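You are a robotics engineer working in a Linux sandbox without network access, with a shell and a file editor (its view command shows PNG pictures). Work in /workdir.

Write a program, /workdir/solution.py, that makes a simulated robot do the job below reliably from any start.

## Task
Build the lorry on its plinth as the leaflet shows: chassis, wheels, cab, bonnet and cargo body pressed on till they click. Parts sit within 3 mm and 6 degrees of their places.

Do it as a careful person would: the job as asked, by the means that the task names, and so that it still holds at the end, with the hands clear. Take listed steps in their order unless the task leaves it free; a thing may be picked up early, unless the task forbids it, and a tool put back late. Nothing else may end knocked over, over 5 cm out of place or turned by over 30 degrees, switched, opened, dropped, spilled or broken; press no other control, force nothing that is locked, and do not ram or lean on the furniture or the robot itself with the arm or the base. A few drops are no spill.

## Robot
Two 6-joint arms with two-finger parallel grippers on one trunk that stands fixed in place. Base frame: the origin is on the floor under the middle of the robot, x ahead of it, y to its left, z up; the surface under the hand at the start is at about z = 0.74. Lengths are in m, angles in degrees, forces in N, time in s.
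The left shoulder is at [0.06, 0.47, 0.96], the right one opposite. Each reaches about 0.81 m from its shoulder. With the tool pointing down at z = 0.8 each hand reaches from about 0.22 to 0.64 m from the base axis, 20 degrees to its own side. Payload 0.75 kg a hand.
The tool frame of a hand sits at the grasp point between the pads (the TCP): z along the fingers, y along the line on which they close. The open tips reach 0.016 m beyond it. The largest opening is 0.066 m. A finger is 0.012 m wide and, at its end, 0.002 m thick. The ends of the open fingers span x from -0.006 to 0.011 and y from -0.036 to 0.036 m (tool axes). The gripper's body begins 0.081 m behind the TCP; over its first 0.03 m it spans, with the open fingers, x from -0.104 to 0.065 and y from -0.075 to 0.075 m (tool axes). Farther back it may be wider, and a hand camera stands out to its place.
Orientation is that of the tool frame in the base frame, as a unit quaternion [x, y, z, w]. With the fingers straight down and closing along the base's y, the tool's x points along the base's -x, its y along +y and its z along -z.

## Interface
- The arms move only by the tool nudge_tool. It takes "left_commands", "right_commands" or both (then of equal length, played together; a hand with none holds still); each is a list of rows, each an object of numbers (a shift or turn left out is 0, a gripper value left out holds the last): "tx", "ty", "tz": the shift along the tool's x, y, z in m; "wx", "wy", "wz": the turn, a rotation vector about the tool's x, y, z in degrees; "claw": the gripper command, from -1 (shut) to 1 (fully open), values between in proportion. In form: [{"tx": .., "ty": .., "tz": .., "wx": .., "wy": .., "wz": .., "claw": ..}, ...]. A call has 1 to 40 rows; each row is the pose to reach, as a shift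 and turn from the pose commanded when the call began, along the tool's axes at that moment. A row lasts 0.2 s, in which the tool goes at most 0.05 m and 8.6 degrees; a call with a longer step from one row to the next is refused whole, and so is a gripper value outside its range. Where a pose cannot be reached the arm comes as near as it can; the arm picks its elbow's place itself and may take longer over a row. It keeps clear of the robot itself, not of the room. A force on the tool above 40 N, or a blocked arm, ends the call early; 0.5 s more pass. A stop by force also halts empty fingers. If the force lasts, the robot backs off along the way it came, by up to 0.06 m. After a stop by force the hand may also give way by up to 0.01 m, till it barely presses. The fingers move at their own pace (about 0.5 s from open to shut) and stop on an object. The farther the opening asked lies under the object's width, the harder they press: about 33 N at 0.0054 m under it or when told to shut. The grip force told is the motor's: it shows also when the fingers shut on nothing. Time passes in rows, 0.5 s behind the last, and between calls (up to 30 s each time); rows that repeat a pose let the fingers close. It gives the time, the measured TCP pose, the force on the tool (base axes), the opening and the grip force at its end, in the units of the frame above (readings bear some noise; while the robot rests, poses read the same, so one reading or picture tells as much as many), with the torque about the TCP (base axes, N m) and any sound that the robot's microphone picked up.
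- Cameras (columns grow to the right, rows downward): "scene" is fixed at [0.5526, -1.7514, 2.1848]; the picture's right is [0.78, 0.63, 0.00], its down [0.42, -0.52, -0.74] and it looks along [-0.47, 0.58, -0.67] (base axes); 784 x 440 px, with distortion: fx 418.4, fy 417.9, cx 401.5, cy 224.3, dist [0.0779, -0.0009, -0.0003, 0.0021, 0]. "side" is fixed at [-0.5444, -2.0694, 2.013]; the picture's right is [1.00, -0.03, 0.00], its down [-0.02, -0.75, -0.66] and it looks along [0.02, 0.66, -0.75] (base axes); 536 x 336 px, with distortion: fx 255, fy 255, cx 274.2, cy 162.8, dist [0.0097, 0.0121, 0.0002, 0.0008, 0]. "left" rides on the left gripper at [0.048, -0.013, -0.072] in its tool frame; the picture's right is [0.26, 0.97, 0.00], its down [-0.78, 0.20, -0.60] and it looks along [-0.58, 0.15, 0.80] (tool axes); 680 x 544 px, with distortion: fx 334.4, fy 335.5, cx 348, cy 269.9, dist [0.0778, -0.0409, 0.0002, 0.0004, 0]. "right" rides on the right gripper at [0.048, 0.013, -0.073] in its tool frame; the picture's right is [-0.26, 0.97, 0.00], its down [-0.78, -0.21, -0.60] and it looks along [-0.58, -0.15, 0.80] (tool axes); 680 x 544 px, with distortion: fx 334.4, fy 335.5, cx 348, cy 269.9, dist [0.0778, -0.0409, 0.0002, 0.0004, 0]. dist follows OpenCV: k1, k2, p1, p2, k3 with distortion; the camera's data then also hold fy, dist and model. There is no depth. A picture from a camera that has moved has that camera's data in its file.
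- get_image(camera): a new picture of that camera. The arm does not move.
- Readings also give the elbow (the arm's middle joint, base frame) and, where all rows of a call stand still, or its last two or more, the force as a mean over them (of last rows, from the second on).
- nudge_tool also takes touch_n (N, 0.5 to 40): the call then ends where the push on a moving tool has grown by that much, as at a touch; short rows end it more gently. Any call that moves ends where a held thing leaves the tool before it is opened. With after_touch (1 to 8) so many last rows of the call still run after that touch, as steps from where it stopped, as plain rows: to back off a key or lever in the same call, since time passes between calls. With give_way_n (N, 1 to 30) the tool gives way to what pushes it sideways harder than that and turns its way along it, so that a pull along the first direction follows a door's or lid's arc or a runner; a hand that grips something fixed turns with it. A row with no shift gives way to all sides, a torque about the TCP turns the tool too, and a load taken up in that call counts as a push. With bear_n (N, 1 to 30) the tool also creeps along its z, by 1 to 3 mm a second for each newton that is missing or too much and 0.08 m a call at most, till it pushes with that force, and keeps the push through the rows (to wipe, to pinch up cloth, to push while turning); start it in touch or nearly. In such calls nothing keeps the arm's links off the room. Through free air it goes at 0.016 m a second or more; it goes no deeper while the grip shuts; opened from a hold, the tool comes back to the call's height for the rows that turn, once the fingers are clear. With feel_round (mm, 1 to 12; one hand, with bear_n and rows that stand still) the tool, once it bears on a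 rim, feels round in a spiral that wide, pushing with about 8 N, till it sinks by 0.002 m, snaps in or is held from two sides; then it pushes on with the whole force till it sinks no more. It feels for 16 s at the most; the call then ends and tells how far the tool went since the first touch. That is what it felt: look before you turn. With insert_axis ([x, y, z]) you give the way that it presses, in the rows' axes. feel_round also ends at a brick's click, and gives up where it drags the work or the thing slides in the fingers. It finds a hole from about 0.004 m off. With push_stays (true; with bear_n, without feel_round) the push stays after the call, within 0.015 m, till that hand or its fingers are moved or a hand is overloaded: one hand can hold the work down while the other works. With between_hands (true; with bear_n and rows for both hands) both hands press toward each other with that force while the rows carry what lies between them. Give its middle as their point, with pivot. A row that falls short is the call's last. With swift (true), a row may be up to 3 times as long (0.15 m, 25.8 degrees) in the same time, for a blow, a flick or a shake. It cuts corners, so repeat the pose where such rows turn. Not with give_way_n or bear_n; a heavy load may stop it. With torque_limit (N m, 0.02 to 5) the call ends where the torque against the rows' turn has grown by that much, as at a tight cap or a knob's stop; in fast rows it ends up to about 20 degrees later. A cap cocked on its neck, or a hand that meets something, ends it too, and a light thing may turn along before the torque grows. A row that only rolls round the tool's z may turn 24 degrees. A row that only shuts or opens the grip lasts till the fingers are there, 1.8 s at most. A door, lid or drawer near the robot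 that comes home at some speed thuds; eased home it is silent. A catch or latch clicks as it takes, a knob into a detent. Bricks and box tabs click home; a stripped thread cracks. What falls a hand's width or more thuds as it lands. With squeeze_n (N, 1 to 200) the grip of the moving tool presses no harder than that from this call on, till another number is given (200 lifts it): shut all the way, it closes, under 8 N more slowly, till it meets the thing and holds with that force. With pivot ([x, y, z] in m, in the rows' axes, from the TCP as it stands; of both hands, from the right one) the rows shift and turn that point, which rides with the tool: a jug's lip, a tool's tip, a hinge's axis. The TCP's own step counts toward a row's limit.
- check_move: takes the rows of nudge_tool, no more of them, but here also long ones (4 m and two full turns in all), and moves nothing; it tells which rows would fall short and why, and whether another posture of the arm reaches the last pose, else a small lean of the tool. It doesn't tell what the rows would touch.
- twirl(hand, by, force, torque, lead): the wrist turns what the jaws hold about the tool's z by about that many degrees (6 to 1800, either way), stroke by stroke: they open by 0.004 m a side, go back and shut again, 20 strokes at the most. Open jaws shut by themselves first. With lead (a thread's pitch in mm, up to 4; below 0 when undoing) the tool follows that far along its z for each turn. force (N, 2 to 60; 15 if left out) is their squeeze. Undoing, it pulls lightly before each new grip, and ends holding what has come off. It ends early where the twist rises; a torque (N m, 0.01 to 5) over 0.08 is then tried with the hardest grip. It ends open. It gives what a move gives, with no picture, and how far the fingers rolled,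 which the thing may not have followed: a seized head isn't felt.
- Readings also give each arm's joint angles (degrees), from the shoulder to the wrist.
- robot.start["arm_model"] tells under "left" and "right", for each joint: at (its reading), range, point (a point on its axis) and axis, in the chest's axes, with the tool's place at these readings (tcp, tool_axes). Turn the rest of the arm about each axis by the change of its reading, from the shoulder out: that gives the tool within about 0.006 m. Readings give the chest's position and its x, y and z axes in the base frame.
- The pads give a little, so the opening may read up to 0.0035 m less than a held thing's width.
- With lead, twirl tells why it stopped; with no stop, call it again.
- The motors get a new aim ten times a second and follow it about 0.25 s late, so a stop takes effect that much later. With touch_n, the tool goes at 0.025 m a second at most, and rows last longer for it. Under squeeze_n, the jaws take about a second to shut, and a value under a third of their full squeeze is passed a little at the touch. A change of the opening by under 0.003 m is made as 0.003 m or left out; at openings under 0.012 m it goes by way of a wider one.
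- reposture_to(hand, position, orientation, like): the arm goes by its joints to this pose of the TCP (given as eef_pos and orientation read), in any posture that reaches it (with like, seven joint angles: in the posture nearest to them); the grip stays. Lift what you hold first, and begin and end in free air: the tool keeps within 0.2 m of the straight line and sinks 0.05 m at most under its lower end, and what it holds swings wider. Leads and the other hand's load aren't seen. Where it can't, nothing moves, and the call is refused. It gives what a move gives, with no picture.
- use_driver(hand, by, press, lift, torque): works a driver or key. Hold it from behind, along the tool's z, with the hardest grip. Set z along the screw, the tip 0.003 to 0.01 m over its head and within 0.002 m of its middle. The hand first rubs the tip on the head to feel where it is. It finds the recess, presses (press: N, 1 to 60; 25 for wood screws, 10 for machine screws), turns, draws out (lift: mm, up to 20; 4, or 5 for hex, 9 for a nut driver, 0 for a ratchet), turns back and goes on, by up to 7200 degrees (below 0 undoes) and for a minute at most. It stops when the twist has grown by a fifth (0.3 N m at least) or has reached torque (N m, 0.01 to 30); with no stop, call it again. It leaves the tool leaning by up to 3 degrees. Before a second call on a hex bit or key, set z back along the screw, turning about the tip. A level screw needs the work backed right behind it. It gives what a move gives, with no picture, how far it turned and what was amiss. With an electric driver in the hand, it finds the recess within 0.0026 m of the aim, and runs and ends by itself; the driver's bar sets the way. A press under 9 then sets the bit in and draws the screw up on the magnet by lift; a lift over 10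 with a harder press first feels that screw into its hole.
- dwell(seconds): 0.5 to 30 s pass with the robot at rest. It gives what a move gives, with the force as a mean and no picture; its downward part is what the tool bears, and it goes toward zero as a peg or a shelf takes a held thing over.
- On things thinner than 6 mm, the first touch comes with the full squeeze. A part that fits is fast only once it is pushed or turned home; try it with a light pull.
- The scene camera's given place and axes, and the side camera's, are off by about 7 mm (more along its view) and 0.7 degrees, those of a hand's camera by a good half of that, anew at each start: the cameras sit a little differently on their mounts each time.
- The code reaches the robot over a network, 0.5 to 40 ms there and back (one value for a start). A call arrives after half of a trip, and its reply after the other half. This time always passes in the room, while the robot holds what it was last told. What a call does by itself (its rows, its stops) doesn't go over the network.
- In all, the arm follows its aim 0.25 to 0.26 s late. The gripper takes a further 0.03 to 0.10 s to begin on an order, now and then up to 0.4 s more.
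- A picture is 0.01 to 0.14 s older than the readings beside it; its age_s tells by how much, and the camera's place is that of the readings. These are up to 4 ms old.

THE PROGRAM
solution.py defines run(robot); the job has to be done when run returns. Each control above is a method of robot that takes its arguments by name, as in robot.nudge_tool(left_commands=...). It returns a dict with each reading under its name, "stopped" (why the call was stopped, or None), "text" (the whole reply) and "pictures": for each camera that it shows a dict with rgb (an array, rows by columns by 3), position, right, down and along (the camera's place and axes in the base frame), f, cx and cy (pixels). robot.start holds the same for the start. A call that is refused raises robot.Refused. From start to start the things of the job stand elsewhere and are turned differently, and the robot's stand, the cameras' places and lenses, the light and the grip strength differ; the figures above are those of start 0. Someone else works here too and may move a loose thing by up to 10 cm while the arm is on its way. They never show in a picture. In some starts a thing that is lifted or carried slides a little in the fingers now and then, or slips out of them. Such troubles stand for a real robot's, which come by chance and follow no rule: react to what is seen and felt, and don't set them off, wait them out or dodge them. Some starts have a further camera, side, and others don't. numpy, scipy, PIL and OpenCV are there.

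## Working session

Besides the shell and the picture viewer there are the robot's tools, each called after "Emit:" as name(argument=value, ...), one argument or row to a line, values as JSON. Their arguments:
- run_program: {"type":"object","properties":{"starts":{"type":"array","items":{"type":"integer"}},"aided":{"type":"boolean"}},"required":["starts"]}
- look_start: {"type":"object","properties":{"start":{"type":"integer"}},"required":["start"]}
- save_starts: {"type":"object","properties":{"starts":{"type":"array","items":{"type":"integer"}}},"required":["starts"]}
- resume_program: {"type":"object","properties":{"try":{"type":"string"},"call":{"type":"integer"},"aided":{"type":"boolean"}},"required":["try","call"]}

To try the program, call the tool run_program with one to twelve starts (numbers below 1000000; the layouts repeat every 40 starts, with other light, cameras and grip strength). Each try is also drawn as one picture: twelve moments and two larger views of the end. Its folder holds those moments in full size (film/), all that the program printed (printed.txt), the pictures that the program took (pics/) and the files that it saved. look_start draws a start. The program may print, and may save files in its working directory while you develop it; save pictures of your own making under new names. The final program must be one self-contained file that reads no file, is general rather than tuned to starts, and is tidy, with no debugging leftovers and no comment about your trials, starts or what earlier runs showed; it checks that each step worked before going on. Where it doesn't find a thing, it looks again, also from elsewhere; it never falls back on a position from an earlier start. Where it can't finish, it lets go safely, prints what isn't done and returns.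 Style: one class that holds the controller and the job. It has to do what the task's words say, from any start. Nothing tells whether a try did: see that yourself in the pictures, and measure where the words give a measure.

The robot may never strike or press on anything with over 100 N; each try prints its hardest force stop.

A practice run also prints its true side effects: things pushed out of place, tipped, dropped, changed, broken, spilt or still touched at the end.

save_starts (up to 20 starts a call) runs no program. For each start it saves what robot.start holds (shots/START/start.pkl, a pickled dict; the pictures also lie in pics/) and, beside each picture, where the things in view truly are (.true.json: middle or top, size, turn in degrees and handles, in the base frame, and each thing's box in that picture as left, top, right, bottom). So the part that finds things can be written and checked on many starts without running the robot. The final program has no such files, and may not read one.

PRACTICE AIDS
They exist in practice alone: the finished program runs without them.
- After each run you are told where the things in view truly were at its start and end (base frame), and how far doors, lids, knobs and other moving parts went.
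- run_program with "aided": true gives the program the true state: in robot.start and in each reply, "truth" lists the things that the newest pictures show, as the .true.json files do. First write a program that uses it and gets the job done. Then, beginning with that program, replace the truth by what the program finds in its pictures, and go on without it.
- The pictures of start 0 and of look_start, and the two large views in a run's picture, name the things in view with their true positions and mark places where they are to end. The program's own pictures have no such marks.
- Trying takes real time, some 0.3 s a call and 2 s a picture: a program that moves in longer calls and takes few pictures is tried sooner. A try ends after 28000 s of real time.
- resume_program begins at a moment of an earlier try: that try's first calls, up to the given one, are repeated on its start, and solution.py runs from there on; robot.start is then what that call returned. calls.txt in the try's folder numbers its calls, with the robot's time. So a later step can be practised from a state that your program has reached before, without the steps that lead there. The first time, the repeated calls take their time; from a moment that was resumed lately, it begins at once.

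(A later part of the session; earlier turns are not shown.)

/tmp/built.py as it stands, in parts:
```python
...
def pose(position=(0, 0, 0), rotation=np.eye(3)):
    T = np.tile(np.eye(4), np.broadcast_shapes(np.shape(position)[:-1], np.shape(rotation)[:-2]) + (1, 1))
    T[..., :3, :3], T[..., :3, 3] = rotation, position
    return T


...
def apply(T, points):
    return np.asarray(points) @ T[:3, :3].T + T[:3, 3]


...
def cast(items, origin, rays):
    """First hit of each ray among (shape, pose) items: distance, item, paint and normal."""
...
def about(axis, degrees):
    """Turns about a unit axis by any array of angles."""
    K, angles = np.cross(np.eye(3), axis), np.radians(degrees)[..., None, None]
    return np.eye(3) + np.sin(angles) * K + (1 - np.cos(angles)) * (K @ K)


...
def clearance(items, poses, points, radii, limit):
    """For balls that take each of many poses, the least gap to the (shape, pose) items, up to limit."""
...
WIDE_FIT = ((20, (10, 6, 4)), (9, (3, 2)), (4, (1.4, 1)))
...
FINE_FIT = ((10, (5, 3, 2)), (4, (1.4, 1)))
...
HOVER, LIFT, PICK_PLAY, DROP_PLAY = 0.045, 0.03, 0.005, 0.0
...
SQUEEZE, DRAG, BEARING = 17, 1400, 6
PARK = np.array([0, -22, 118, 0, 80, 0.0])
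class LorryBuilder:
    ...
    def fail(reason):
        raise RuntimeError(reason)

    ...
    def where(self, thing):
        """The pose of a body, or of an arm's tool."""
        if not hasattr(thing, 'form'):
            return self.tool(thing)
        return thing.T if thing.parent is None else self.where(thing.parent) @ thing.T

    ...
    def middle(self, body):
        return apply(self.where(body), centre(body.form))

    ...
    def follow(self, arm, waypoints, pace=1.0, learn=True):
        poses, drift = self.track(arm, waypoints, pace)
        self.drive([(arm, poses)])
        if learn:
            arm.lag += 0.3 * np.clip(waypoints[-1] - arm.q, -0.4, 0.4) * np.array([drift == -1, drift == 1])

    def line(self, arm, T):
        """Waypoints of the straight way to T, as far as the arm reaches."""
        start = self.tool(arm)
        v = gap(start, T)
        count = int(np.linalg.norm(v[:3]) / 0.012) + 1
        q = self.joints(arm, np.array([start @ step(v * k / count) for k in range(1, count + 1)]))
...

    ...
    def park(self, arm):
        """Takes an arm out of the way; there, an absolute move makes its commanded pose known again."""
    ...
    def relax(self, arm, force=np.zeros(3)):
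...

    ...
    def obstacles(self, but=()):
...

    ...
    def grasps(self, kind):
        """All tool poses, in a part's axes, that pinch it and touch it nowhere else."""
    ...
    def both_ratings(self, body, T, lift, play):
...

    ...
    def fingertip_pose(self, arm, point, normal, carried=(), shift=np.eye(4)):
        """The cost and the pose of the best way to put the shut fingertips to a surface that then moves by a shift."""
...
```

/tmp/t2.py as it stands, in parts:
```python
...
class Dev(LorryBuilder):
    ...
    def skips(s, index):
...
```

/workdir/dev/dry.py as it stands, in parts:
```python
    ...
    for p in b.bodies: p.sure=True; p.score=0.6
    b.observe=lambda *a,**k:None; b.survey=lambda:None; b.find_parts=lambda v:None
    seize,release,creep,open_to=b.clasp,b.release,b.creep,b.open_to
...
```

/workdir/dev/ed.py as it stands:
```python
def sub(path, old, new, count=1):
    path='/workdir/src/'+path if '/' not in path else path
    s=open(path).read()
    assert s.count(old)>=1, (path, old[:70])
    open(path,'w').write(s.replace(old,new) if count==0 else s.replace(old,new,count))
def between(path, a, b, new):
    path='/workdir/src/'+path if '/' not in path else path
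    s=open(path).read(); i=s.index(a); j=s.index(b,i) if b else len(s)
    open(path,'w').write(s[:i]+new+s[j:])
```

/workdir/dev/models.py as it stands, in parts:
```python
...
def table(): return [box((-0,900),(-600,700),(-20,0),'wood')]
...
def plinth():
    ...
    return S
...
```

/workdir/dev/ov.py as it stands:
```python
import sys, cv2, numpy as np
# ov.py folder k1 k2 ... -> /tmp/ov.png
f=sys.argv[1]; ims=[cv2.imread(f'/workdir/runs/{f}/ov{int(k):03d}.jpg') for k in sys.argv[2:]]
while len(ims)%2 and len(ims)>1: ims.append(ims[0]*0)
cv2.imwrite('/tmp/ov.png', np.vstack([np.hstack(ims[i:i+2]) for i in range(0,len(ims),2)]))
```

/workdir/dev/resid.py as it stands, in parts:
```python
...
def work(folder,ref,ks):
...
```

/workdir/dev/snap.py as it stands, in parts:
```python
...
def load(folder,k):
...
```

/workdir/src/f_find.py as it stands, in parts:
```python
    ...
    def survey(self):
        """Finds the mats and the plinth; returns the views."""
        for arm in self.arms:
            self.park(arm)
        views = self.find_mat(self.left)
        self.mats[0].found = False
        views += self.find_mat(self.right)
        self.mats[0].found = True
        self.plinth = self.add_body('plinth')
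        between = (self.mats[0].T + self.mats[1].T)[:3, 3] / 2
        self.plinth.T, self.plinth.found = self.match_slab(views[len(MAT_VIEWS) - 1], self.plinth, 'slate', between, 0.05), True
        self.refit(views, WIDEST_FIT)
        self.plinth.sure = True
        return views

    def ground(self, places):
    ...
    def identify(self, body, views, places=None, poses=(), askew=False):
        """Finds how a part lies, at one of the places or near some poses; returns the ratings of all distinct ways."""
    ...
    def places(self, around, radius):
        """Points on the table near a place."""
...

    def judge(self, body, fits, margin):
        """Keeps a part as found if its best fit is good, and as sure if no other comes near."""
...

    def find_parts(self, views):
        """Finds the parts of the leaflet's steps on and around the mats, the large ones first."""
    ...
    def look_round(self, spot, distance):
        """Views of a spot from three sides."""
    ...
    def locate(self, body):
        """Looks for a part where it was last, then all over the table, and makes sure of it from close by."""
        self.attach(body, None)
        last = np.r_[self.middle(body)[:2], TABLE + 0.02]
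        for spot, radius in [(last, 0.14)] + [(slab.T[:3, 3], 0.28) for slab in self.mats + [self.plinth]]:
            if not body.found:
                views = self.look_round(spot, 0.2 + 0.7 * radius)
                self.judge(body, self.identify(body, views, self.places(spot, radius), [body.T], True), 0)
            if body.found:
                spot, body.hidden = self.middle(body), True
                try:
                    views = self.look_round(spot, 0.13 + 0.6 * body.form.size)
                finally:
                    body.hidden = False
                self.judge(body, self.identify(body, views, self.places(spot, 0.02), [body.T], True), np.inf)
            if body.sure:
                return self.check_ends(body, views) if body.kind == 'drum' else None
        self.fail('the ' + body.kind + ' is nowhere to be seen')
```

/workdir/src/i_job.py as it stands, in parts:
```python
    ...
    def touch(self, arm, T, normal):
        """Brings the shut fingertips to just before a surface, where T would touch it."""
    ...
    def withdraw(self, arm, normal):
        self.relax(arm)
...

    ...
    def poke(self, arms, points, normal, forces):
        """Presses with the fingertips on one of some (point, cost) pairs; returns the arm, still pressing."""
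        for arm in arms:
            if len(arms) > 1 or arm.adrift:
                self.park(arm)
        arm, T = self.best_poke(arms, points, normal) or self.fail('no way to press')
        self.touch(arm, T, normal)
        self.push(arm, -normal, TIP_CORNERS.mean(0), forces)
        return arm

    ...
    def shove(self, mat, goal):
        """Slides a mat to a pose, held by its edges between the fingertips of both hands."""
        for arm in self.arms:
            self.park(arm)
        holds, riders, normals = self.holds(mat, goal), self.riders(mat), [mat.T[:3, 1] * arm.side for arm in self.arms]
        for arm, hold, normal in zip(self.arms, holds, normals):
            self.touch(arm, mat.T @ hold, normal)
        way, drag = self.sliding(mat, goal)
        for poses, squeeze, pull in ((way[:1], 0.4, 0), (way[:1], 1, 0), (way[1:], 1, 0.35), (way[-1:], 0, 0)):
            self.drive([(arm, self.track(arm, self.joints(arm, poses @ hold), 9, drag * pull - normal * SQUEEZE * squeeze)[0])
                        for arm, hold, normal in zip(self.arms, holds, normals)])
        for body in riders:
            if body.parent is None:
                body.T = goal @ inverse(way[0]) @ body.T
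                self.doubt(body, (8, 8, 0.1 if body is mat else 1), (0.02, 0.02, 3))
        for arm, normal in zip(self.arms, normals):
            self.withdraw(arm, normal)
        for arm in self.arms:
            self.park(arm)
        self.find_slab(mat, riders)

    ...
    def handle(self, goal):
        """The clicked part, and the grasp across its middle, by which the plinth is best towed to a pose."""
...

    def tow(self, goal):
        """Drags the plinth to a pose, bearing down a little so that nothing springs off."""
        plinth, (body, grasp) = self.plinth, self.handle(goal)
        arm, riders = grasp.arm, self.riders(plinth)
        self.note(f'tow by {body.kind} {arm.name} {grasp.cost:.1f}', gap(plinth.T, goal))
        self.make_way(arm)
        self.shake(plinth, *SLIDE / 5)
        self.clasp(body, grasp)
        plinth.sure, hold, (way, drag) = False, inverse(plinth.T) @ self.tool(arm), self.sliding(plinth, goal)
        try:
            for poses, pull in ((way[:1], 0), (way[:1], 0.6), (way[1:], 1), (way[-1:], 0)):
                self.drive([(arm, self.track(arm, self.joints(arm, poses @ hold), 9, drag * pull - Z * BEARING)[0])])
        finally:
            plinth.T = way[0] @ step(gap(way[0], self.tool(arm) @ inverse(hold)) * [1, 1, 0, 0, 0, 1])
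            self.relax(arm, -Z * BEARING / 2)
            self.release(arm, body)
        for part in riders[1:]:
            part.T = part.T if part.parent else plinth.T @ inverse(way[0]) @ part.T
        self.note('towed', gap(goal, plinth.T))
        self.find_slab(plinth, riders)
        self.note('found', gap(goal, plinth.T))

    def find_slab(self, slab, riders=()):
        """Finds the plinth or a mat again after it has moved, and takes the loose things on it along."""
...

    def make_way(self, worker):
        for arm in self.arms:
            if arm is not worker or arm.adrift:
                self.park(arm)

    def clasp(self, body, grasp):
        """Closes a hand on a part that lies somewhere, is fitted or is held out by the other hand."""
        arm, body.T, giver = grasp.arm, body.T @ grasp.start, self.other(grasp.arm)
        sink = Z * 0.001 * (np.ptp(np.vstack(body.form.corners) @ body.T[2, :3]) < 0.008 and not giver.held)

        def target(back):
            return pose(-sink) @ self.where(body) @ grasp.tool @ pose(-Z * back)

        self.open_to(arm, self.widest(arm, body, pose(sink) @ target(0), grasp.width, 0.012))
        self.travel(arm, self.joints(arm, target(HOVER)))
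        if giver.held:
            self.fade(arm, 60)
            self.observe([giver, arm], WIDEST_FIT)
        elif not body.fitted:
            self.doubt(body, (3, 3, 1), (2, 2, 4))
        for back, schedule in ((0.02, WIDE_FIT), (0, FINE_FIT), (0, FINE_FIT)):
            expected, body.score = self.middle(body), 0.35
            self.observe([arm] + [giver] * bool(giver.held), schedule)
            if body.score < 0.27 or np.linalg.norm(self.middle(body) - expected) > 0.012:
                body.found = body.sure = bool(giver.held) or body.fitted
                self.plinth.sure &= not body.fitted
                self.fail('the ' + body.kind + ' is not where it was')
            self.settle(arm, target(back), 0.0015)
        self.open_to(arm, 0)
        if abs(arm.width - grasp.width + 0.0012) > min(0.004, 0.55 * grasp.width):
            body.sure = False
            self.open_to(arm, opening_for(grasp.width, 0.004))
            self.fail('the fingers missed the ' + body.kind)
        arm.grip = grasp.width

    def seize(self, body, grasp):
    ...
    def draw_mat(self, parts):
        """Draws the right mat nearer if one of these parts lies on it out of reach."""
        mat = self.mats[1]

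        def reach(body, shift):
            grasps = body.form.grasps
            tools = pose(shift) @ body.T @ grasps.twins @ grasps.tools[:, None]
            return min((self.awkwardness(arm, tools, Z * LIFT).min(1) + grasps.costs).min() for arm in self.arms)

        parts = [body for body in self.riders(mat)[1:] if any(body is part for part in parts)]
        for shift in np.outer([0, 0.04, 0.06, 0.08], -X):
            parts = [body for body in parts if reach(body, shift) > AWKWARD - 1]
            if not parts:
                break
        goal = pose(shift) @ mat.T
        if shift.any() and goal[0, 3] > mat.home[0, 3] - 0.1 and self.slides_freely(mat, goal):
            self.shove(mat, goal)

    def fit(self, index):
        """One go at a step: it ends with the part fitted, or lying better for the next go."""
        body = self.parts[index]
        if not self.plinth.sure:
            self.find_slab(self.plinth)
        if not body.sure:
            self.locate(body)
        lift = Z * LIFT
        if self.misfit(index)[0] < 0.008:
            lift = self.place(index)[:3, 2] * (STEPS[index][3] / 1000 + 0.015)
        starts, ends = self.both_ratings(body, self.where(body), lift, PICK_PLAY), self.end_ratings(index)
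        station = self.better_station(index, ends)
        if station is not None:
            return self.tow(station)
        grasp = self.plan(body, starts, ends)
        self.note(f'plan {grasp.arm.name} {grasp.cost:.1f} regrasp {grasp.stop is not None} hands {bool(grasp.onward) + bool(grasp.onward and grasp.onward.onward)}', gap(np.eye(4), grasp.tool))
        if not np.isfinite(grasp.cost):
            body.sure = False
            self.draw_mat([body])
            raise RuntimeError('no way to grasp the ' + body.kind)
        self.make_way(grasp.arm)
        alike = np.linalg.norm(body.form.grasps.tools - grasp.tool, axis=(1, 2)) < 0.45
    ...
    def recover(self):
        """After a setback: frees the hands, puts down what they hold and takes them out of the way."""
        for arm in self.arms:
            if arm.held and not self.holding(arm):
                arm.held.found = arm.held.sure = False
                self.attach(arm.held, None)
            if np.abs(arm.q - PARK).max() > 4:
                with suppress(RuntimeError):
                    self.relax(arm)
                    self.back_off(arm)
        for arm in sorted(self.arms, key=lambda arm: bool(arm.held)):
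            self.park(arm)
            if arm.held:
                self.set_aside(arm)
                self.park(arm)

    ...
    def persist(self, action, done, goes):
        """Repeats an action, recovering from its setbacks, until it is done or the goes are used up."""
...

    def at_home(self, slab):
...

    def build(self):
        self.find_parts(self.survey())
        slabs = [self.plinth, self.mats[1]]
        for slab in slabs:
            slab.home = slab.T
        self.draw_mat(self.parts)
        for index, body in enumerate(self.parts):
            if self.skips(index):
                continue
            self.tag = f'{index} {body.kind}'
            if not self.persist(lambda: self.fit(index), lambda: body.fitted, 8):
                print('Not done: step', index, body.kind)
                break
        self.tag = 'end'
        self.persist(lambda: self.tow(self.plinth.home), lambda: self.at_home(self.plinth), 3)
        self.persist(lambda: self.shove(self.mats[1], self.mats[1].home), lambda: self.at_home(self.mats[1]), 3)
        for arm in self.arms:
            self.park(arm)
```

View /tmp/ov.png

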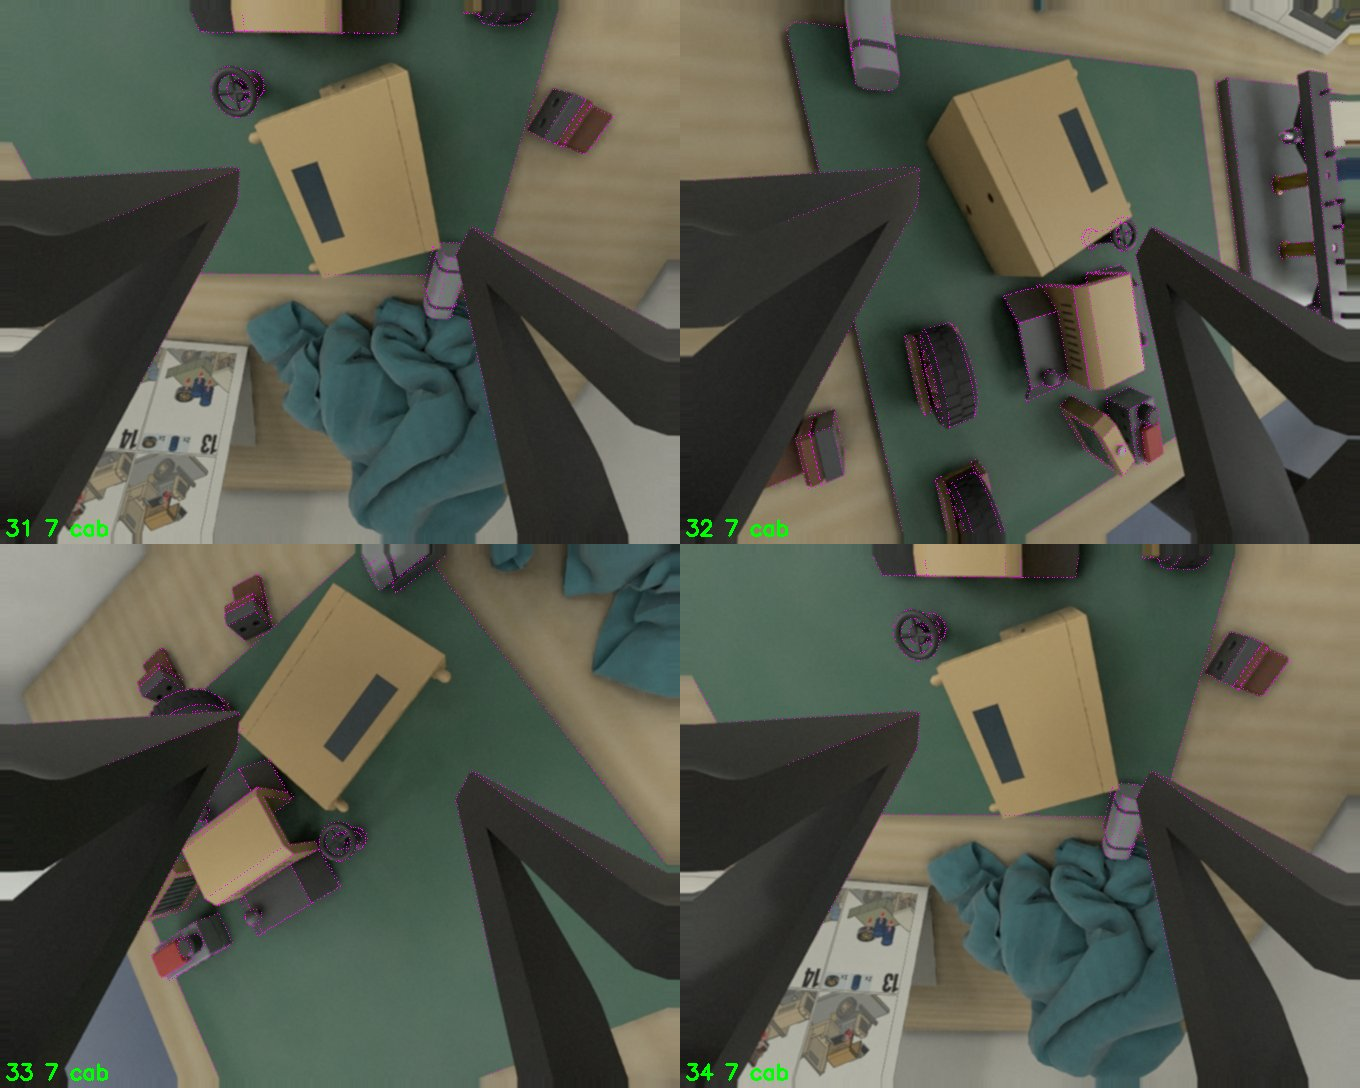

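```bash
cd /workdir; cat > /tmp/a2.py <<'EOF'
from snap import *
b,arm,v,tag=load('025_start13',36)
body=b.parts[7]; body.found=True
for a in b.arms: a.q=PARK.copy()
print(b.middle(body), body.T[:3,:3].round(2))
def best():
    r=b.both_ratings(body,b.where(body),Z*LIFT,PICK_PLAY)
    return [(np.isfinite(x.costs).sum(), (x.costs+body.form.grasps.costs).min().round(1)) for x in r]
print(best())
near=sorted((p for p in b.parts if p is not body and p.parent is None), key=lambda p:np.linalg.norm(b.middle(p)-b.middle(body)))
for p in near[:6]:
    p.found=False; print('without',p.kind,best()); p.found=True
for p in near[:6]:
    p.found=False; print('also without',p.kind,best())
EOF
dev/py /tmp/a2.py; cat /tmp/d11.txt
```

```text
[0.54 0.38 0.78] [[-0.   -0.95  0.31]
 [-0.   -0.31 -0.95]
 [ 1.   -0.    0.  ]]
[(np.int64(0), np.float64(inf)), (np.int64(0), np.float64(inf))]
without steering [(np.int64(0), np.float64(inf)), (np.int64(0), np.float64(inf))]
without bonnet [(np.int64(3), np.float64(3.5)), (np.int64(0), np.float64(inf))]
without tank [(np.int64(0), np.float64(inf)), (np.int64(0), np.float64(inf))]
without wheel [(np.int64(0), np.float64(inf)), (np.int64(0), np.float64(inf))]
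without seat [(np.int64(0), np.float64(inf)), (np.int64(0), np.float64(inf))]
without radiator [(np.int64(0), np.float64(inf)), (np.int64(0), np.float64(inf))]
also without steering [(np.int64(0), np.float64(inf)), (np.int64(0), np.float64(inf))]
also without bonnet [(np.int64(3), np.float64(3.5)), (np.int64(0), np.float64(inf))]
also without tank [(np.int64(3), np.float64(3.5)), (np.int64(0), np.float64(inf))]
also without wheel [(np.int64(3), np.float64(3.5)), (np.int64(0), np.float64(inf))]
also without seat [(np.int64(3), np.float64(3.5)), (np.int64(0), np.float64(inf))]
also without radiator [(np.int64(8), np.float64(3.5)), (np.int64(0), np.float64(inf))]
    6 survey: shove right mat [-60.    0.4   0. ] [0. 0. 0.]
   46 0 chassis: plan left 1.4 regrasp False hands 0 [-11.9  -0.   27.7] [176.5   0.   35.1]
   75 1 wheel: plan left 0.8 regrasp False hands 0 [10.7 -0.   6.6] [-142.8   -0.   109.6]
```

```bash
cd /workdir; cat > /tmp/e3.py <<'EOF'
from ed import *
sub('i_job.py','''    def fit(self, index):
''','''    def dislodge(self, body):
        """Pushes a part that no hand can grasp to where it lies more freely."""
        T, middle, options = self.where(body), self.middle(body), []
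        points, others = apply(T, body.form.points[body.form.lottery < 0.25]), self.obstacles([body])
        middle[2] = min(middle[2], points[:, 2].min() + 0.008)
        for way in about(Z, np.arange(0, 360, 30)) @ X:
            point = middle + way * (cast([(body.form, T)], middle - way * 0.2, way[None]).t[0] - 0.2)
            gaps = clearance(others, pose(np.outer(np.arange(7), way) / 100 + Z * 0.004), points, 0.0, 0.002)
            for count in (3, 6):
                shift = pose(way * count / 100)
                goal = apply(shift, middle)
                if np.isfinite(point).all() and gaps[:count + 1].min() > gaps[0] - 0.002 and goal[0] > self.table[1][0, 3] - 0.17:
                    costs = [rating.costs.min() for rating in self.both_ratings(body, shift @ T, Z * LIFT, PICK_PLAY)]
                    options.append((min(*costs, 10 + 20 * np.hypot(goal[0] - 0.35, abs(goal[1]) - 0.3)), point, way, shift))
        for _, point, way, shift in sorted(options, key=lambda option: option[0]):
            for arm in self.arms[::1 if point[1] > 0 else -1]:
                cost, tool = self.fingertip_pose(arm, point, -way, [body], shift)
                if np.isfinite(cost):
                    self.make_way(arm)
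                    self.touch(arm, tool, -way)
                    body.T, body.found, body.sure = shift @ body.T, False, False
                    self.follow(arm, self.line(arm, shift @ self.tool(arm)), 0.2, learn=False)
                    return self.withdraw(arm, -way)
        self.fail('no way to grasp the ' + body.kind)

    def fit(self, index):
''')
sub('i_job.py','''            body.sure = False
            self.draw_mat([body])
            raise RuntimeError('no way to grasp the ' + body.kind)
''','''            body.sure = False
            if all(np.isinf(rating.costs).all() for rating in ends):
                self.fail('the place of the ' + body.kind + ' is out of reach')
            return self.draw_mat([body]) or self.dislodge(body)
''')
sub('i_job.py','''            self.shove(mat, goal)

''','''            self.shove(mat, goal)
            return True
        return False

''')
sub('i_job.py','''"""Draws the right mat nearer if one of these parts lies on it out of reach."""''','''"""Draws the right mat nearer if one of these parts lies on it out of reach; tells whether it did."""''')
EOF
dev/py /tmp/e3.py; cat > /tmp/a2.py <<'EOF'
from snap import *
b,arm,v,tag=load('025_start13',36)
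body=b.parts[7]; body.found=True
for a in b.arms: a.q=PARK.copy()
b.make_way=lambda a:None
b.touch=lambda arm,T,n: print('touch',arm.name,T.round(2),n)
b.follow=lambda *a,**k:None; b.withdraw=lambda *a:None
t=time.time(); m=b.middle(body); b.dislodge(body); print(time.time()-t, b.middle(body)-m)
r=b.both_ratings(body,b.where(body),Z*LIFT,PICK_PLAY)
print([(np.isfinite(x.costs).sum(), (x.costs+body.form.grasps.costs).min().round(1)) for x in r])
EOF
dev/py /tmp/a2.py; grep -n "SETBACK" -B4 runs/025_start24/log.txt | cut -c1-200 | head -30; python3 dev/ov.py 025_start24 61 62 63 64; cat /tmp/d11.txt
```

```text
touch left [[-0.15 -0.98 -0.09  0.49]
 [-0.85  0.17 -0.49  0.42]
 [ 0.5   0.   -0.87  0.77]
 [ 0.    0.    0.    1.  ]] [-0.87  0.5  -0.  ]
2.1053051948547363 [ 0.05 -0.03  0.  ]
[(np.int64(3), np.float64(3.2)), (np.int64(0), np.float64(inf))]
83-  look [21] tool [ 0.1  0.7 -0.1] plinth [ 0. -0.  0.] left:0.78/166 plin:0.41/121 chas:0.58/748 bonn:0.50/71
84-  #96 nudge_ l n2 [0. 0. 0.] F[-0.4  0.1 -0.1] w39.4 g33 head pan, tilt: [13.1, 40.5]
85-  #97 nudge_ l n5 [  6.6  -1.3 -29. ] F[ 0.3  0.4 -2.8] w39.4 g33 head pan, tilt: [13.1, 40.5]
86-  #98 nudge_ l n13 [ 10.9 171.4 -27.8] F[ 0.3 -0.8 -0.3] w0.0 g24 head pan, tilt: [13.1, 40.5] | stopped in row 5 (left hand): the held thing left the tool; the commanded pose is now the measured o
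87:  219 0 chassis: SETBACK RuntimeError('stopped in row 5 (left hand): the held thing left the tool; the commanded pose is now the measured one') 
--
228-  #289 nudge_ r n3 [ 0.3 -0.  -0. ] F[-2.2 -2.1 -0.6] w51.8 g0 head pan, tilt: [13.1, 40.5]
229-  #290 nudge_ r n3 [ 0.2  0.2 -0.1] F[2.4 2.4 0.3] w51.8 g0 head pan, tilt: [13.1, 40.5]
230-  #291 nudge_ r n3 [-0.4 -0.3  0.2] F[-0.4  0.5  0. ] w51.8 g0 head pan, tilt: [13.1, 40.5]
231-  look [63] tool [-1.6 -0.7  1.1] plinth [-0.  0.  0.] righ:0.12/89 plin:0.56/331 roof:0.46/88 drum:0.19/236
232:  554 17 drum: SETBACK RuntimeError('the drum is not where it was') 
--
263-  #328 nudge_ r n3 [-0.3 -0.1  0.3] F[-3.2 -2.3 -0.1] w51.8 g0 head pan, tilt: [13.1, 40.5]
264-  look [72] tool [ 0.2  0.4 -0.1] plinth [ 0. -0. -0.] righ:0.46/130 plin:0.46/363 roof:0.55/149 drum:0.38/77 drum:0.40/199
265-  #331 nudge_ r n4 [ 0.3  1.1 20.1] F[-2.  -1.2  0.6] w51.8 g0 head pan, tilt: [13.1, 40.5]
266-  look [73] tool [-2.  -0.5  1.3] plinth [-0.  0. -0.] righ:0.13/88 plin:0.68/346 roof:0.43/86 drum:0.21/235
267:  671 17 drum: SETBACK RuntimeError('the drum is not where it was') 
    6 survey: shove right mat [-60.    0.4   0. ] [0. 0. 0.]
   46 0 chassis: plan left 1.4 regrasp False hands 0 [-11.9  -0.   27.7] [176.5   0.   35.1]
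   75 1 wheel: plan left 0.8 regrasp False hands 0 [10.7 -0.   6.6] [-142.8   -0.   109.6]
  141 2 wheel: plan left 1.4 regrasp False hands 0 [-10.7   0.    6.6] [  0. 105.   0.]
  201 3 wheel: plan right 1.8 regrasp False hands 0 [11.7  0.   4.4] [  -0.  -127.5   -0. ]
  267 4 wheel: tow by chassis left 1.4 [-75.4 -32.5  -0.1] [-0.  -0.   1.9]
  292 4 wheel: towed [-3.6  3.5  0.1] [0.  0.  0.2]
  292 4 wheel: found [-3.6  3.5  0.1] [0.  0.  0.2]
  292 4 wheel: plan right 1.3 regrasp False hands 0 [10.7 -0.   6.6] [-142.8   -0.   109.6]
```

View /tmp/ov.png

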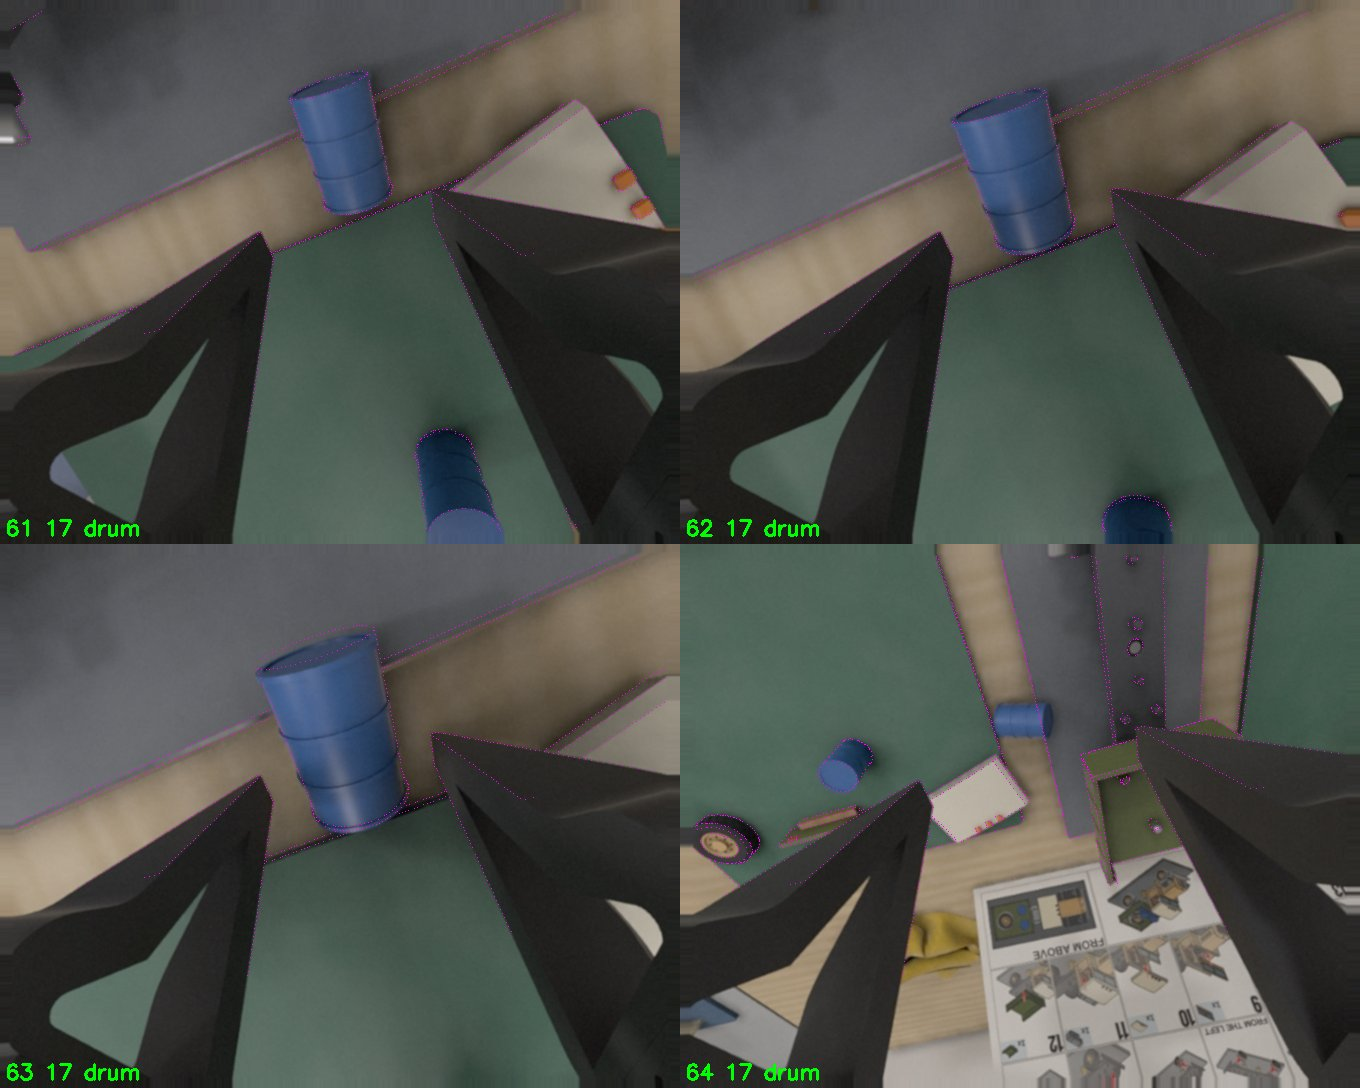

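```bash
cd /workdir; cat > /tmp/e4.py <<'EOF'
from ed import *
sub('i_job.py','''        for back, schedule in ((0.02, WIDE_FIT), (0, FINE_FIT), (0, FINE_FIT)):
''','''        for back, schedule, least in ((0.02, WIDE_FIT, 0.27), (0, FINE_FIT, 0.24), (0, FINE_FIT, 0.12)):
''')
sub('i_job.py','if body.score < 0.27 or np','if body.score < least or np')
EOF
dev/py /tmp/e4.py; grep -E "judge|SETBACK|plan |look " runs/025_start27/log.txt | awk '/7 cab: plan/{f=1} f' | cut -c1-190 | head -48
```

```text
  191 7 cab: plan left 6.6 regrasp False hands 1 [ 5.6 54.1 18. ] [ 80.9 -46.7 -46.7]
  look [27] tool [-0.9  0.2  0.4] plinth [-0.1 -0.2 -0. ] left:0.81/110 plin:0.32/88 cab:0.73/571 bonn:0.61/390
  look [28] tool [ 0.1  0.4 -0.3] plinth [ 0. -0. -0.] left:0.80/120 cab:0.68/586 bonn:0.53/318
  look [29] tool [-0.   0.  -0.1] plinth [ 0. -0. -0.] cab:0.64/438 bonn:0.37/145
  look [30] tool [-1.7 -3.7  1. ] plinth [0.1 0.  0. ] hand [0.5 0.1 0.9 0.3 0.6 0.1] righ:0.52/211 cab:0.67/434 carg:0.59/599
  look [31, 32] tool [ 0.6  1.4 -1.4] plinth [ 0.1  0.9 -0.1] hand [-0.1  0.1 -0.  -0.4 -0.3 -0.1] left:0.79/86 righ:0.57/313 plin:0.60/687 cab:0.61/1471 roof:0.67/163 carg:0.57/1046 drum:0.
  look [33, 34] tool [-0.1  0.3  0.1] plinth [-0.1  0.1 -0.1] left:0.79/87 righ:0.58/315 plin:0.60/687 cab:0.61/1480 roof:0.66/165 carg:0.58/1045 drum:0.51/116 drum:0.50/122
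  231 7 cab: SETBACK RuntimeError('stopped in row 5 (left hand): the held thing left the tool; the commanded pose is now the measured one') 
  look [35] tool [-0.9  0.8  0. ] plinth [ 0.1 -0.4  0.1] left:0.73/145 righ:0.64/472 plin:0.55/832 whee:0.67/113 bonn:0.56/387 wind:0.62/134 roof:0.54/80 carg:0.37/606 drum:0.31/76 drum:0.5
  look [36] tool [-1.3  0.7 -0.1] plinth [ 0.1 -0.   0. ] left:0.74/86 righ:0.69/269 plin:0.54/518 engi:0.55/55 roof:0.59/67 carg:0.40/595 drum:0.48/83 drum:0.67/86 tail:0.64/56
  look [37] tool [ 0.3  0.2 -0.2] plinth [-0.  -0.1  0. ] righ:0.46/356 plin:0.68/626 whee:0.49/124 whee:0.60/192 carg:0.34/609 drum:0.53/61 whee:0.64/260
  281 7 cab: judge cab found False sure False at [ 361.6 -217.2 1017.8] up [ 5. -8. -2.] | -11(c-451 s0.08 n54) -29(c4 s0.04 n115) -150(c157 s0.14 n1178) -152(c7 s0.17 n1145) 
  look [38] tool [-0.5 -0.2 -0.8] plinth [-0. -0. -0.] left:0.78/368 plin:0.55/255 whee:0.68/130 whee:0.64/148 radi:0.69/105 engi:0.63/151 bonn:0.64/440 stee:0.33/126 seat:0.53/116 seat:0.48
  look [39] tool [ 0.7 -0.5 -0.5] plinth [ 0.1 -0.1  0. ] left:0.69/383 righ:0.38/157 plin:0.61/482 whee:0.51/147 whee:0.53/151 whee:0.11/91 whee:0.49/92 radi:0.52/118 engi:0.39/120 bonn:0.6
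  look [40] tool [ 0.   0.6 -0. ] plinth [-0.  -0.2 -0. ] left:0.77/339 plin:0.57/451 whee:0.63/101 whee:0.61/140 radi:0.48/62 engi:0.52/116 bonn:0.54/428 stee:0.34/73 seat:0.62/89 seat:0.56
  325 7 cab: judge cab found False sure False at [ 361.6 -217.2 1017.8] up [ 5. -8. -2.] | 0(c0 s0.00 n0) -20(c-4 s0.07 n86) -54(c-12 s0.12 n320) -61(c-2 s0.07 n261) 
  look [41] tool [-0.2  0.6 -0.6] plinth [-0.  0. -0.] left:0.76/49 righ:0.63/374 plin:0.59/365 whee:0.71/162 wind:0.55/106 roof:0.51/150 carg:0.40/382 drum:0.57/67 whee:0.63/260 tail:0.61/8
  look [42] tool [-0.6  0.7 -0.4] plinth [0. 0. 0.] left:0.67/135 righ:0.64/589 plin:0.58/562 whee:0.58/51 whee:0.49/99 whee:0.53/153 whee:0.52/157 radi:0.47/47 engi:0.53/82 bonn:0.47/212 st
  look [43] tool [-0.4 -0.2 -0.6] plinth [ 0. -0. -0.] righ:0.60/359 plin:0.39/216 whee:0.60/148 roof:0.57/245 carg:0.27/428 drum:0.56/41 drum:0.55/80 whee:0.63/258 tail:0.59/126
  366 7 cab: judge cab found False sure False at [ 615.9 -275.1  853.8] up [-5. -7. -4.] | 8(c-82 s0.36 n140) -11(c8 s0.18 n118) -23(c-2 s0.10 n125) -31(c6 s0.09 n165) 
  look [44] tool [-0.1 -0.2  0.1] plinth [-0.1 -0.   0. ] left:0.56/239 righ:0.44/242 plin:0.72/763 engi:0.59/84 bonn:0.64/341 seat:0.58/99 roof:0.47/66 carg:0.37/421 drum:0.57/58 whee:0.66/
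  look [45] tool [-0.9 -1.4 -1.2] plinth [-0.  0.  0.] left:0.84/231 righ:0.48/366 plin:0.63/914 whee:0.36/137 whee:0.54/138 radi:0.52/55 engi:0.51/201 bonn:0.68/58 roof:0.55/133 carg:0.32/3
  look [46] tool [ 0.4  1.  -0.9] plinth [-0. -0. -0.] left:0.78/208 righ:0.61/192 plin:0.69/1080 engi:0.55/54 carg:0.34/548 drum:0.36/107
  408 7 cab: judge cab found False sure False at [ 364.3 -150.5  768.6] up [ 6. -0. -8.] | 26(c137 s0.26 n965) 23(c228 s0.22 n767) 0(c0 s0.00 n0) -23(c142 s0.21 n893) 
  408 7 cab: SETBACK RuntimeError('the cab is nowhere to be seen') 
  look [47] tool [-0.3  0.6 -0. ] plinth [ 0. -0.  0.] left:0.79/105 righ:0.66/446 plin:0.55/751 whee:0.64/171 bonn:0.47/275 wind:0.59/99 roof:0.57/117 carg:0.35/613 drum:0.36/75 drum:0.55/9
  look [48] tool [-1.   1.1 -0.1] plinth [ 0.  0. -0.] left:0.66/145 righ:0.71/131 plin:0.55/491 whee:0.50/60 whee:0.50/46 radi:0.49/56 engi:0.52/104 bonn:0.46/250 stee:0.30/71 carg:0.38/558
  look [49] tool [-0.2 -0.1 -0.9] plinth [-0.  -0.1  0. ] righ:0.42/361 plin:0.66/479 whee:0.40/175 whee:0.60/86 carg:0.36/519 drum:0.45/112 drum:0.25/64 whee:0.62/249
  456 7 cab: judge cab found False sure False at [ 345.5 -122.6  792.9] up [-7. -0. -7.] | 72(c456 s0.22 n1313) -130(c-10 s0.19 n1206) -135(c118 s0.16 n1188) -165(c39 s0.11 n965) 
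  look [50] tool [-0.2 -0.  -0.7] plinth [-0.  0. -0.] left:0.79/373 plin:0.55/257 whee:0.66/129 whee:0.65/149 radi:0.70/105 engi:0.65/151 bonn:0.64/442 stee:0.36/127 seat:0.55/116 seat:0.53
  look [51] tool [ 0.6 -0.2 -0.3] plinth [ 0.1 -0.  -0. ] left:0.68/384 righ:0.39/153 plin:0.62/466 whee:0.51/148 whee:0.57/149 whee:0.09/92 whee:0.47/92 radi:0.54/118 engi:0.41/120 bonn:0.6
  look [52] tool [-0.1  0.3 -0. ] plinth [-0. -0. -0.] left:0.76/340 plin:0.56/455 whee:0.61/100 whee:0.59/138 radi:0.49/61 engi:0.50/116 bonn:0.54/423 stee:0.33/73 seat:0.60/88 seat:0.55/11
  498 7 cab: judge cab found False sure False at [ 344.2 -123.4  795.5] up [-7.  1. -7.] | 21(c32 s0.32 n205) -38(c3 s0.12 n212) -51(c2 s0.09 n245) -51(c0 s0.07 n222) 
  look [53] tool [-0.3  0.6 -0.2] plinth [-0.  0.  0.] left:0.75/49 righ:0.64/373 plin:0.59/361 whee:0.68/161 wind:0.57/106 roof:0.48/150 carg:0.39/381 drum:0.56/67 whee:0.66/260 tail:0.60/8
  look [54] tool [-0.   1.  -0.8] plinth [0. 0. 0.] left:0.68/135 righ:0.64/590 plin:0.57/559 whee:0.56/53 whee:0.50/97 whee:0.51/153 whee:0.56/157 radi:0.47/46 engi:0.52/82 bonn:0.47/212 st
  look [55] tool [-0.2 -0.  -0.5] plinth [ 0. -0. -0.] righ:0.59/360 plin:0.38/207 whee:0.58/149 roof:0.58/243 carg:0.26/434 drum:0.56/43 drum:0.53/81 whee:0.64/258 tail:0.61/124
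  538 7 cab: judge cab found True sure False at [ 344.1 -125.1  795. ] up [-7.  1. -7.] | 332(c274 s0.44 n952) 128(c79 s0.38 n1050) -11(c4 s0.07 n51) -26(c11 s0.14 n180) 
  look [56] tool [0.2 0.5 0. ] plinth [-0.  0. -0.] left:0.81/102 righ:0.64/408 plin:0.55/886 bonn:0.47/41 wind:0.59/179 carg:0.34/774 drum:0.24/86 whee:0.64/384 tail:0.63/137
  look [57] tool [-0.1  0.4 -0.4] plinth [0. 0. 0.] left:0.68/154 righ:0.76/113 plin:0.56/604 whee:0.50/94 whee:0.53/73 engi:0.49/73 bonn:0.47/238 stee:0.27/54 seat:0.56/61 roof:0.69/236 tan
  look [58] tool [ 0.1  0.1 -0.2] plinth [ 0. -0.  0.] righ:0.43/410 plin:0.74/361 whee:0.39/67 carg:0.30/675 drum:0.46/123 drum:0.06/102
  561 7 cab: judge cab found True sure True at [ 365.3 -139.9  819.1] up [7. 1. 7.] | 2955(c2251 s0.64 n2383) 486(c554 s0.38 n1696) 347(c401 s0.35 n2067) -30(c426 s0.18 n1356) 
  561 7 cab: plan right 2.7 regrasp False hands 0 [-25.5  -5.1  45.4] [-123.4 -123.4   -8.1]
  look [59] tool [-0.1  0.2 -0.2] plinth [-0.  0. -0.] righ:0.55/52 plin:0.49/280 cab:0.54/870 carg:0.59/489 drum:0.40/132
  look [60] tool [0.  0.3 0.1] plinth [-0.  0.  0.] plin:0.55/146 cab:0.49/834 carg:0.58/385 drum:0.39/149
  look [61] tool [-0.4  0.2 -0. ] plinth [-0.  0. -0.] plin:0.56/111 cab:0.44/790 carg:0.53/431 drum:0.32/102
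  look [62] tool [ 0.  -0.2  0.2] plinth [-0.6 -0.4 -0.1] hand [-0.4 -0.5  0.3 -1.5 -0.3 -0.1] righ:0.38/98 plin:0.64/517 cab:0.64/744 carg:0.41/138 whee:0.48/52
  look [63, 64] tool [-0.  -0.1 -0.3] plinth [-0.3 -0.3 -0.1] hand [ 0.  -0.   0.1 -0.  -0.1 -0. ] left:0.67/74 righ:0.37/231 plin:0.56/1247 whee:0.37/117 whee:0.32/155 cab:0.68/1316 roof:0.
  look [65, 66] tool [ 0.5  0.1 -1. ] plinth [-0.  -0.1 -0. ] hand [-0.  0.  0.  0.  0. -0.] left:0.66/75 righ:0.39/176 plin:0.55/1214 whee:0.39/114 whee:0.35/150 cab:0.66/1328 roof:0.54/60 
```

```bash
cd /workdir; cat > /tmp/e5.py <<'EOF'
from ed import *
sub('f_find.py','''            if not body.found:
                views = self.look_round(spot, 0.2 + 0.7 * radius)
                self.judge(body, self.identify(body, views, self.places(spot, radius), [body.T], True), 0)
            if body.found:
''','''            nearby = 0.02
            if not body.found:
                views = self.look_round(spot, 0.2 + 0.7 * radius)
                fits = self.identify(body, views, self.places(spot, radius), [body.T], True)
                self.judge(body, fits, 0)
                hint = max(fits, key=lambda fit: fit.colours)
                if not body.found and hint.colours > 1000 * body.form.size:
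                    body.T, body.found, nearby = hint.T, True, 0.04
            if body.found:
''')
sub('f_find.py','self.places(spot, 0.02), [body.T], True), np.inf)','self.places(spot, nearby), [body.T], True), np.inf)')
sub('f_find.py','''        """Finds the mats and the plinth; returns the views."""
        for arm in self.arms:
            self.park(arm)
''','''        """Finds the mats, the plinth and the parts."""
        self.bodies, self.mats, self.covariance = [], [], self.covariance[:48, :48]
        self.make_way(None)
''')
sub('f_find.py','''        self.plinth.sure = True
        return views
''','''        self.find_parts(views)
        for slab in self.mats + [self.plinth]:
            slab.home, slab.sure = slab.T, True
''')
sub('i_job.py','''            self.relax(arm, -Z * BEARING / 2)
''','''            with suppress(RuntimeError):
                self.relax(arm, -Z * BEARING / 2)
''')
sub('i_job.py','''        for arm in self.arms:
            self.park(arm)
        holds, riders''','''        self.make_way(None)
        holds, riders''')
sub('i_job.py','''        for arm in self.arms:
            self.park(arm)
        self.find_slab(mat, riders)''','''        self.make_way(None)
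        self.find_slab(mat, riders)''')
sub('i_job.py','''        for arm in arms:
            if len(arms) > 1 or arm.adrift:
                self.park(arm)
        arm, T''','''        for arm in arms:
            if len(arms) > 1 or arm.adrift:
                self.park(arm)
        arm, T''')
between('i_job.py','    def build(self',None,'''    def assemble(self):
        """Goes through the leaflet's steps for as long as they work."""
        self.persist(lambda: self.draw_mat(self.parts), lambda: False, 1)
        for index, body in enumerate(self.parts):
            if self.skips(index):
                continue
            self.tag = f'{index} {body.kind}'
            if not self.persist(lambda: self.fit(index), lambda: body.fitted, 8):
                break
        self.tag = 'end'

    def build(self):
        """The whole job; prints what is left undone."""
        if not self.persist(self.survey, lambda: self.plinth and self.plinth.home is not None, 2):
            return print('Not done: the plinth and the parts were not found.')
        self.assemble()
        undone = [f'step {index + 1} ({body.kind})' for index, body in enumerate(self.parts) if not body.fitted]
        for slab, move in ((self.plinth, self.tow), (self.mats[1], self.shove)):
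            if not self.persist(lambda: move(slab, slab.home), lambda: self.at_home(slab), 3):
                undone.append('putting back the ' + slab.kind)
        self.persist(self.recover, lambda: False, 1)
        print('Not done: ' + ', '.join(undone) if undone else 'The lorry is built.')
''')
sub('i_job.py','''    def tow(self, goal):''','''    def tow(self, plinth, goal):''')
sub('i_job.py','''        plinth, (body, grasp) = self.plinth, self.handle(goal)
''','''        body, grasp = self.handle(goal)
''')
sub('i_job.py','return self.tow(station)','return self.tow(self.plinth, station)')
sub('i_job.py','''    def make_way(self, worker):
''','''    def make_way(self, worker):
        """Parks the arms, but for the one that is about to work."""
''')
EOF
dev/py /tmp/e5.py; sed -i 's/b.survey=lambda:None; b.find_parts=lambda v:None/b.survey=lambda:[setattr(x,"home",x.T) for x in b.mats+[b.plinth]]/' dev/dry.py; cat dev/replay.py | head -40; cat /tmp/d11.txt
```

```text
"""offline: rebuild the survey state from a run's raw.pkl"""
import pickle,glob,os,sys,time
sys.path.insert(0,'/workdir/dev')
import build; build.load(globals())
from truth import truth
np.set_printoptions(precision=2,suppress=True,linewidth=200)
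RUNS={int(d.split('start')[1]):d for d in sorted(glob.glob('/workdir/runs/009_start*')+glob.glob('/workdir/runs/01[0-3]_start*')) if os.path.exists(d+'/raw.pkl')}
def replay(start,folder=None):
    raw=pickle.load(open((folder or RUNS[start])+'/raw.pkl','rb'))
    class R:
        start=raw[0][2]
        def get_image(s,camera):
            c,p,r=raw.pop(0); assert c==camera; b.read(r); return {'pictures':{c:p}}
    b=LorryBuilder(R()); b.face=lambda *a,**k:None; b.park=lambda *a,**k:None
    return b,b.survey()
def overlay(b,view,scale=1,only=None,crop=None):
    items,owners=b.scene(view)
    im=cv2.resize(np.clip(view.rgb,0,255).astype(np.uint8),None,fx=scale,fy=scale,interpolation=cv2.INTER_CUBIC)
    ch=[i for i,o in enumerate(owners) if o is not None and (only is None or any(o is x for x in only))]
    if ch:
        e=outline(view,items,ch,2.0)
        for u,v in (e.uv+.5)*scale-.5: cv2.circle(im,(int(round(u)),int(round(v))),0,(255,0,255),-1)
    return im
def sheet(ims,cols,name):
    h=max(i.shape[0] for i in ims); w=max(i.shape[1] for i in ims)
    ims=[cv2.copyMakeBorder(i,0,h-i.shape[0],0,w-i.shape[1],0) for i in ims]
    ims+= [np.zeros_like(ims[0])]*(-len(ims)%cols)
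    cv2.imwrite(name,np.vstack([np.hstack(ims[k:k+cols]) for k in range(0,len(ims),cols)])[...,::-1])
def crop(b,view,body,size=300,dots=True,pad=1.25):
    P=apply(inverse(b.camera(view))@b.where(body),np.vstack(body.form.corners)); uv=pixels(view,P); c=(uv.min(0)+uv.max(0))/2; h=np.ptp(uv,axis=0).max()/2*pad+4
    k=size/(2*h); M=np.array([[k,0,-k*(c[0]-h)],[0,k,-k*(c[1]-h)]]); im=cv2.warpAffine(view.rgb,M,(size,size),flags=cv2.INTER_CUBIC)
    im=(255*np.clip(im/255,0,1)**0.7).astype(np.uint8); items,owners=b.scene(view)
    if dots:
        e=outline(view,items,[i for i,o in enumerate(owners) if o is body],max(1.0,5/k))
        for u,v in e.uv@M[:,:2].T+M[:,2]: cv2.circle(im,(int(round(u)),int(round(v))),1,(255,0,255),-1)
    return im
def state(s):
    """survey state with the parts found (cached)"""
    f=f'/workdir/dev/cache/state{s}.pkl'; os.makedirs('/workdir/dev/cache',exist_ok=True)
    if not os.path.exists(f):
    6 survey: shove right mat [-60.    0.4   0. ] [0. 0. 0.]
   46 0 chassis: plan left 1.4 regrasp False hands 0 [-11.9  -0.   27.7] [176.5   0.   35.1]
   75 1 wheel: plan left 0.8 regrasp False hands 0 [10.7 -0.   6.6] [-142.8   -0.   109.6]
  141 2 wheel: plan left 1.4 regrasp False hands 0 [-10.7   0.    6.6] [  0. 105.   0.]
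  201 3 wheel: plan right 1.8 regrasp False hands 0 [11.7  0.   4.4] [  -0.  -127.5   -0. ]
  267 4 wheel: tow by chassis left 1.4 [-75.4 -32.5  -0.1] [-0.  -0.   1.9]
  292 4 wheel: towed [-3.6  3.5  0.1] [0.  0.  0.2]
  292 4 wheel: found [-3.6  3.5  0.1] [0.  0.  0.2]
  292 4 wheel: plan right 1.3 regrasp False hands 0 [10.7 -0.   6.6] [-142.8   -0.   109.6]
  363 5 radiator: plan left 0.3 regrasp False hands 0 [ 0.  -5.1 41.4] [-123.4 -123.4   -8.1]
  395 6 engine: plan left 0.5 regrasp False hands 0 [ 3.6  0.  27. ] [  0. 180.   0.]
  431 7 cab: plan left 2.3 regrasp False hands 0 [-3.3 44.5 41.5] [  0.  157.5   0. ]
  476 7 cab: SETBACK RuntimeError('no way to press') 
    at attempt><lambda>>fit>confirm>press_home>poke>fail
  476 7 cab: plan left 0.7 regrasp False hands 0 [-0.   7.9 44.7] [ 114.9 -114.9   22.9]
  500 8 bonnet: plan left 0.4 regrasp False hands 0 [ 6.   0.  47.4] [  0.  172.5   0. ]
  542 9 steering: plan left 2.2 regrasp False hands 0 [ 2.9 -0.  47.7] [-173.9   -0.    46.6]
  577 10 seat: plan left 8.4 regrasp False hands 1 [ 0.  12.4  9. ] [ 63.7  63.7 -72.7]
```

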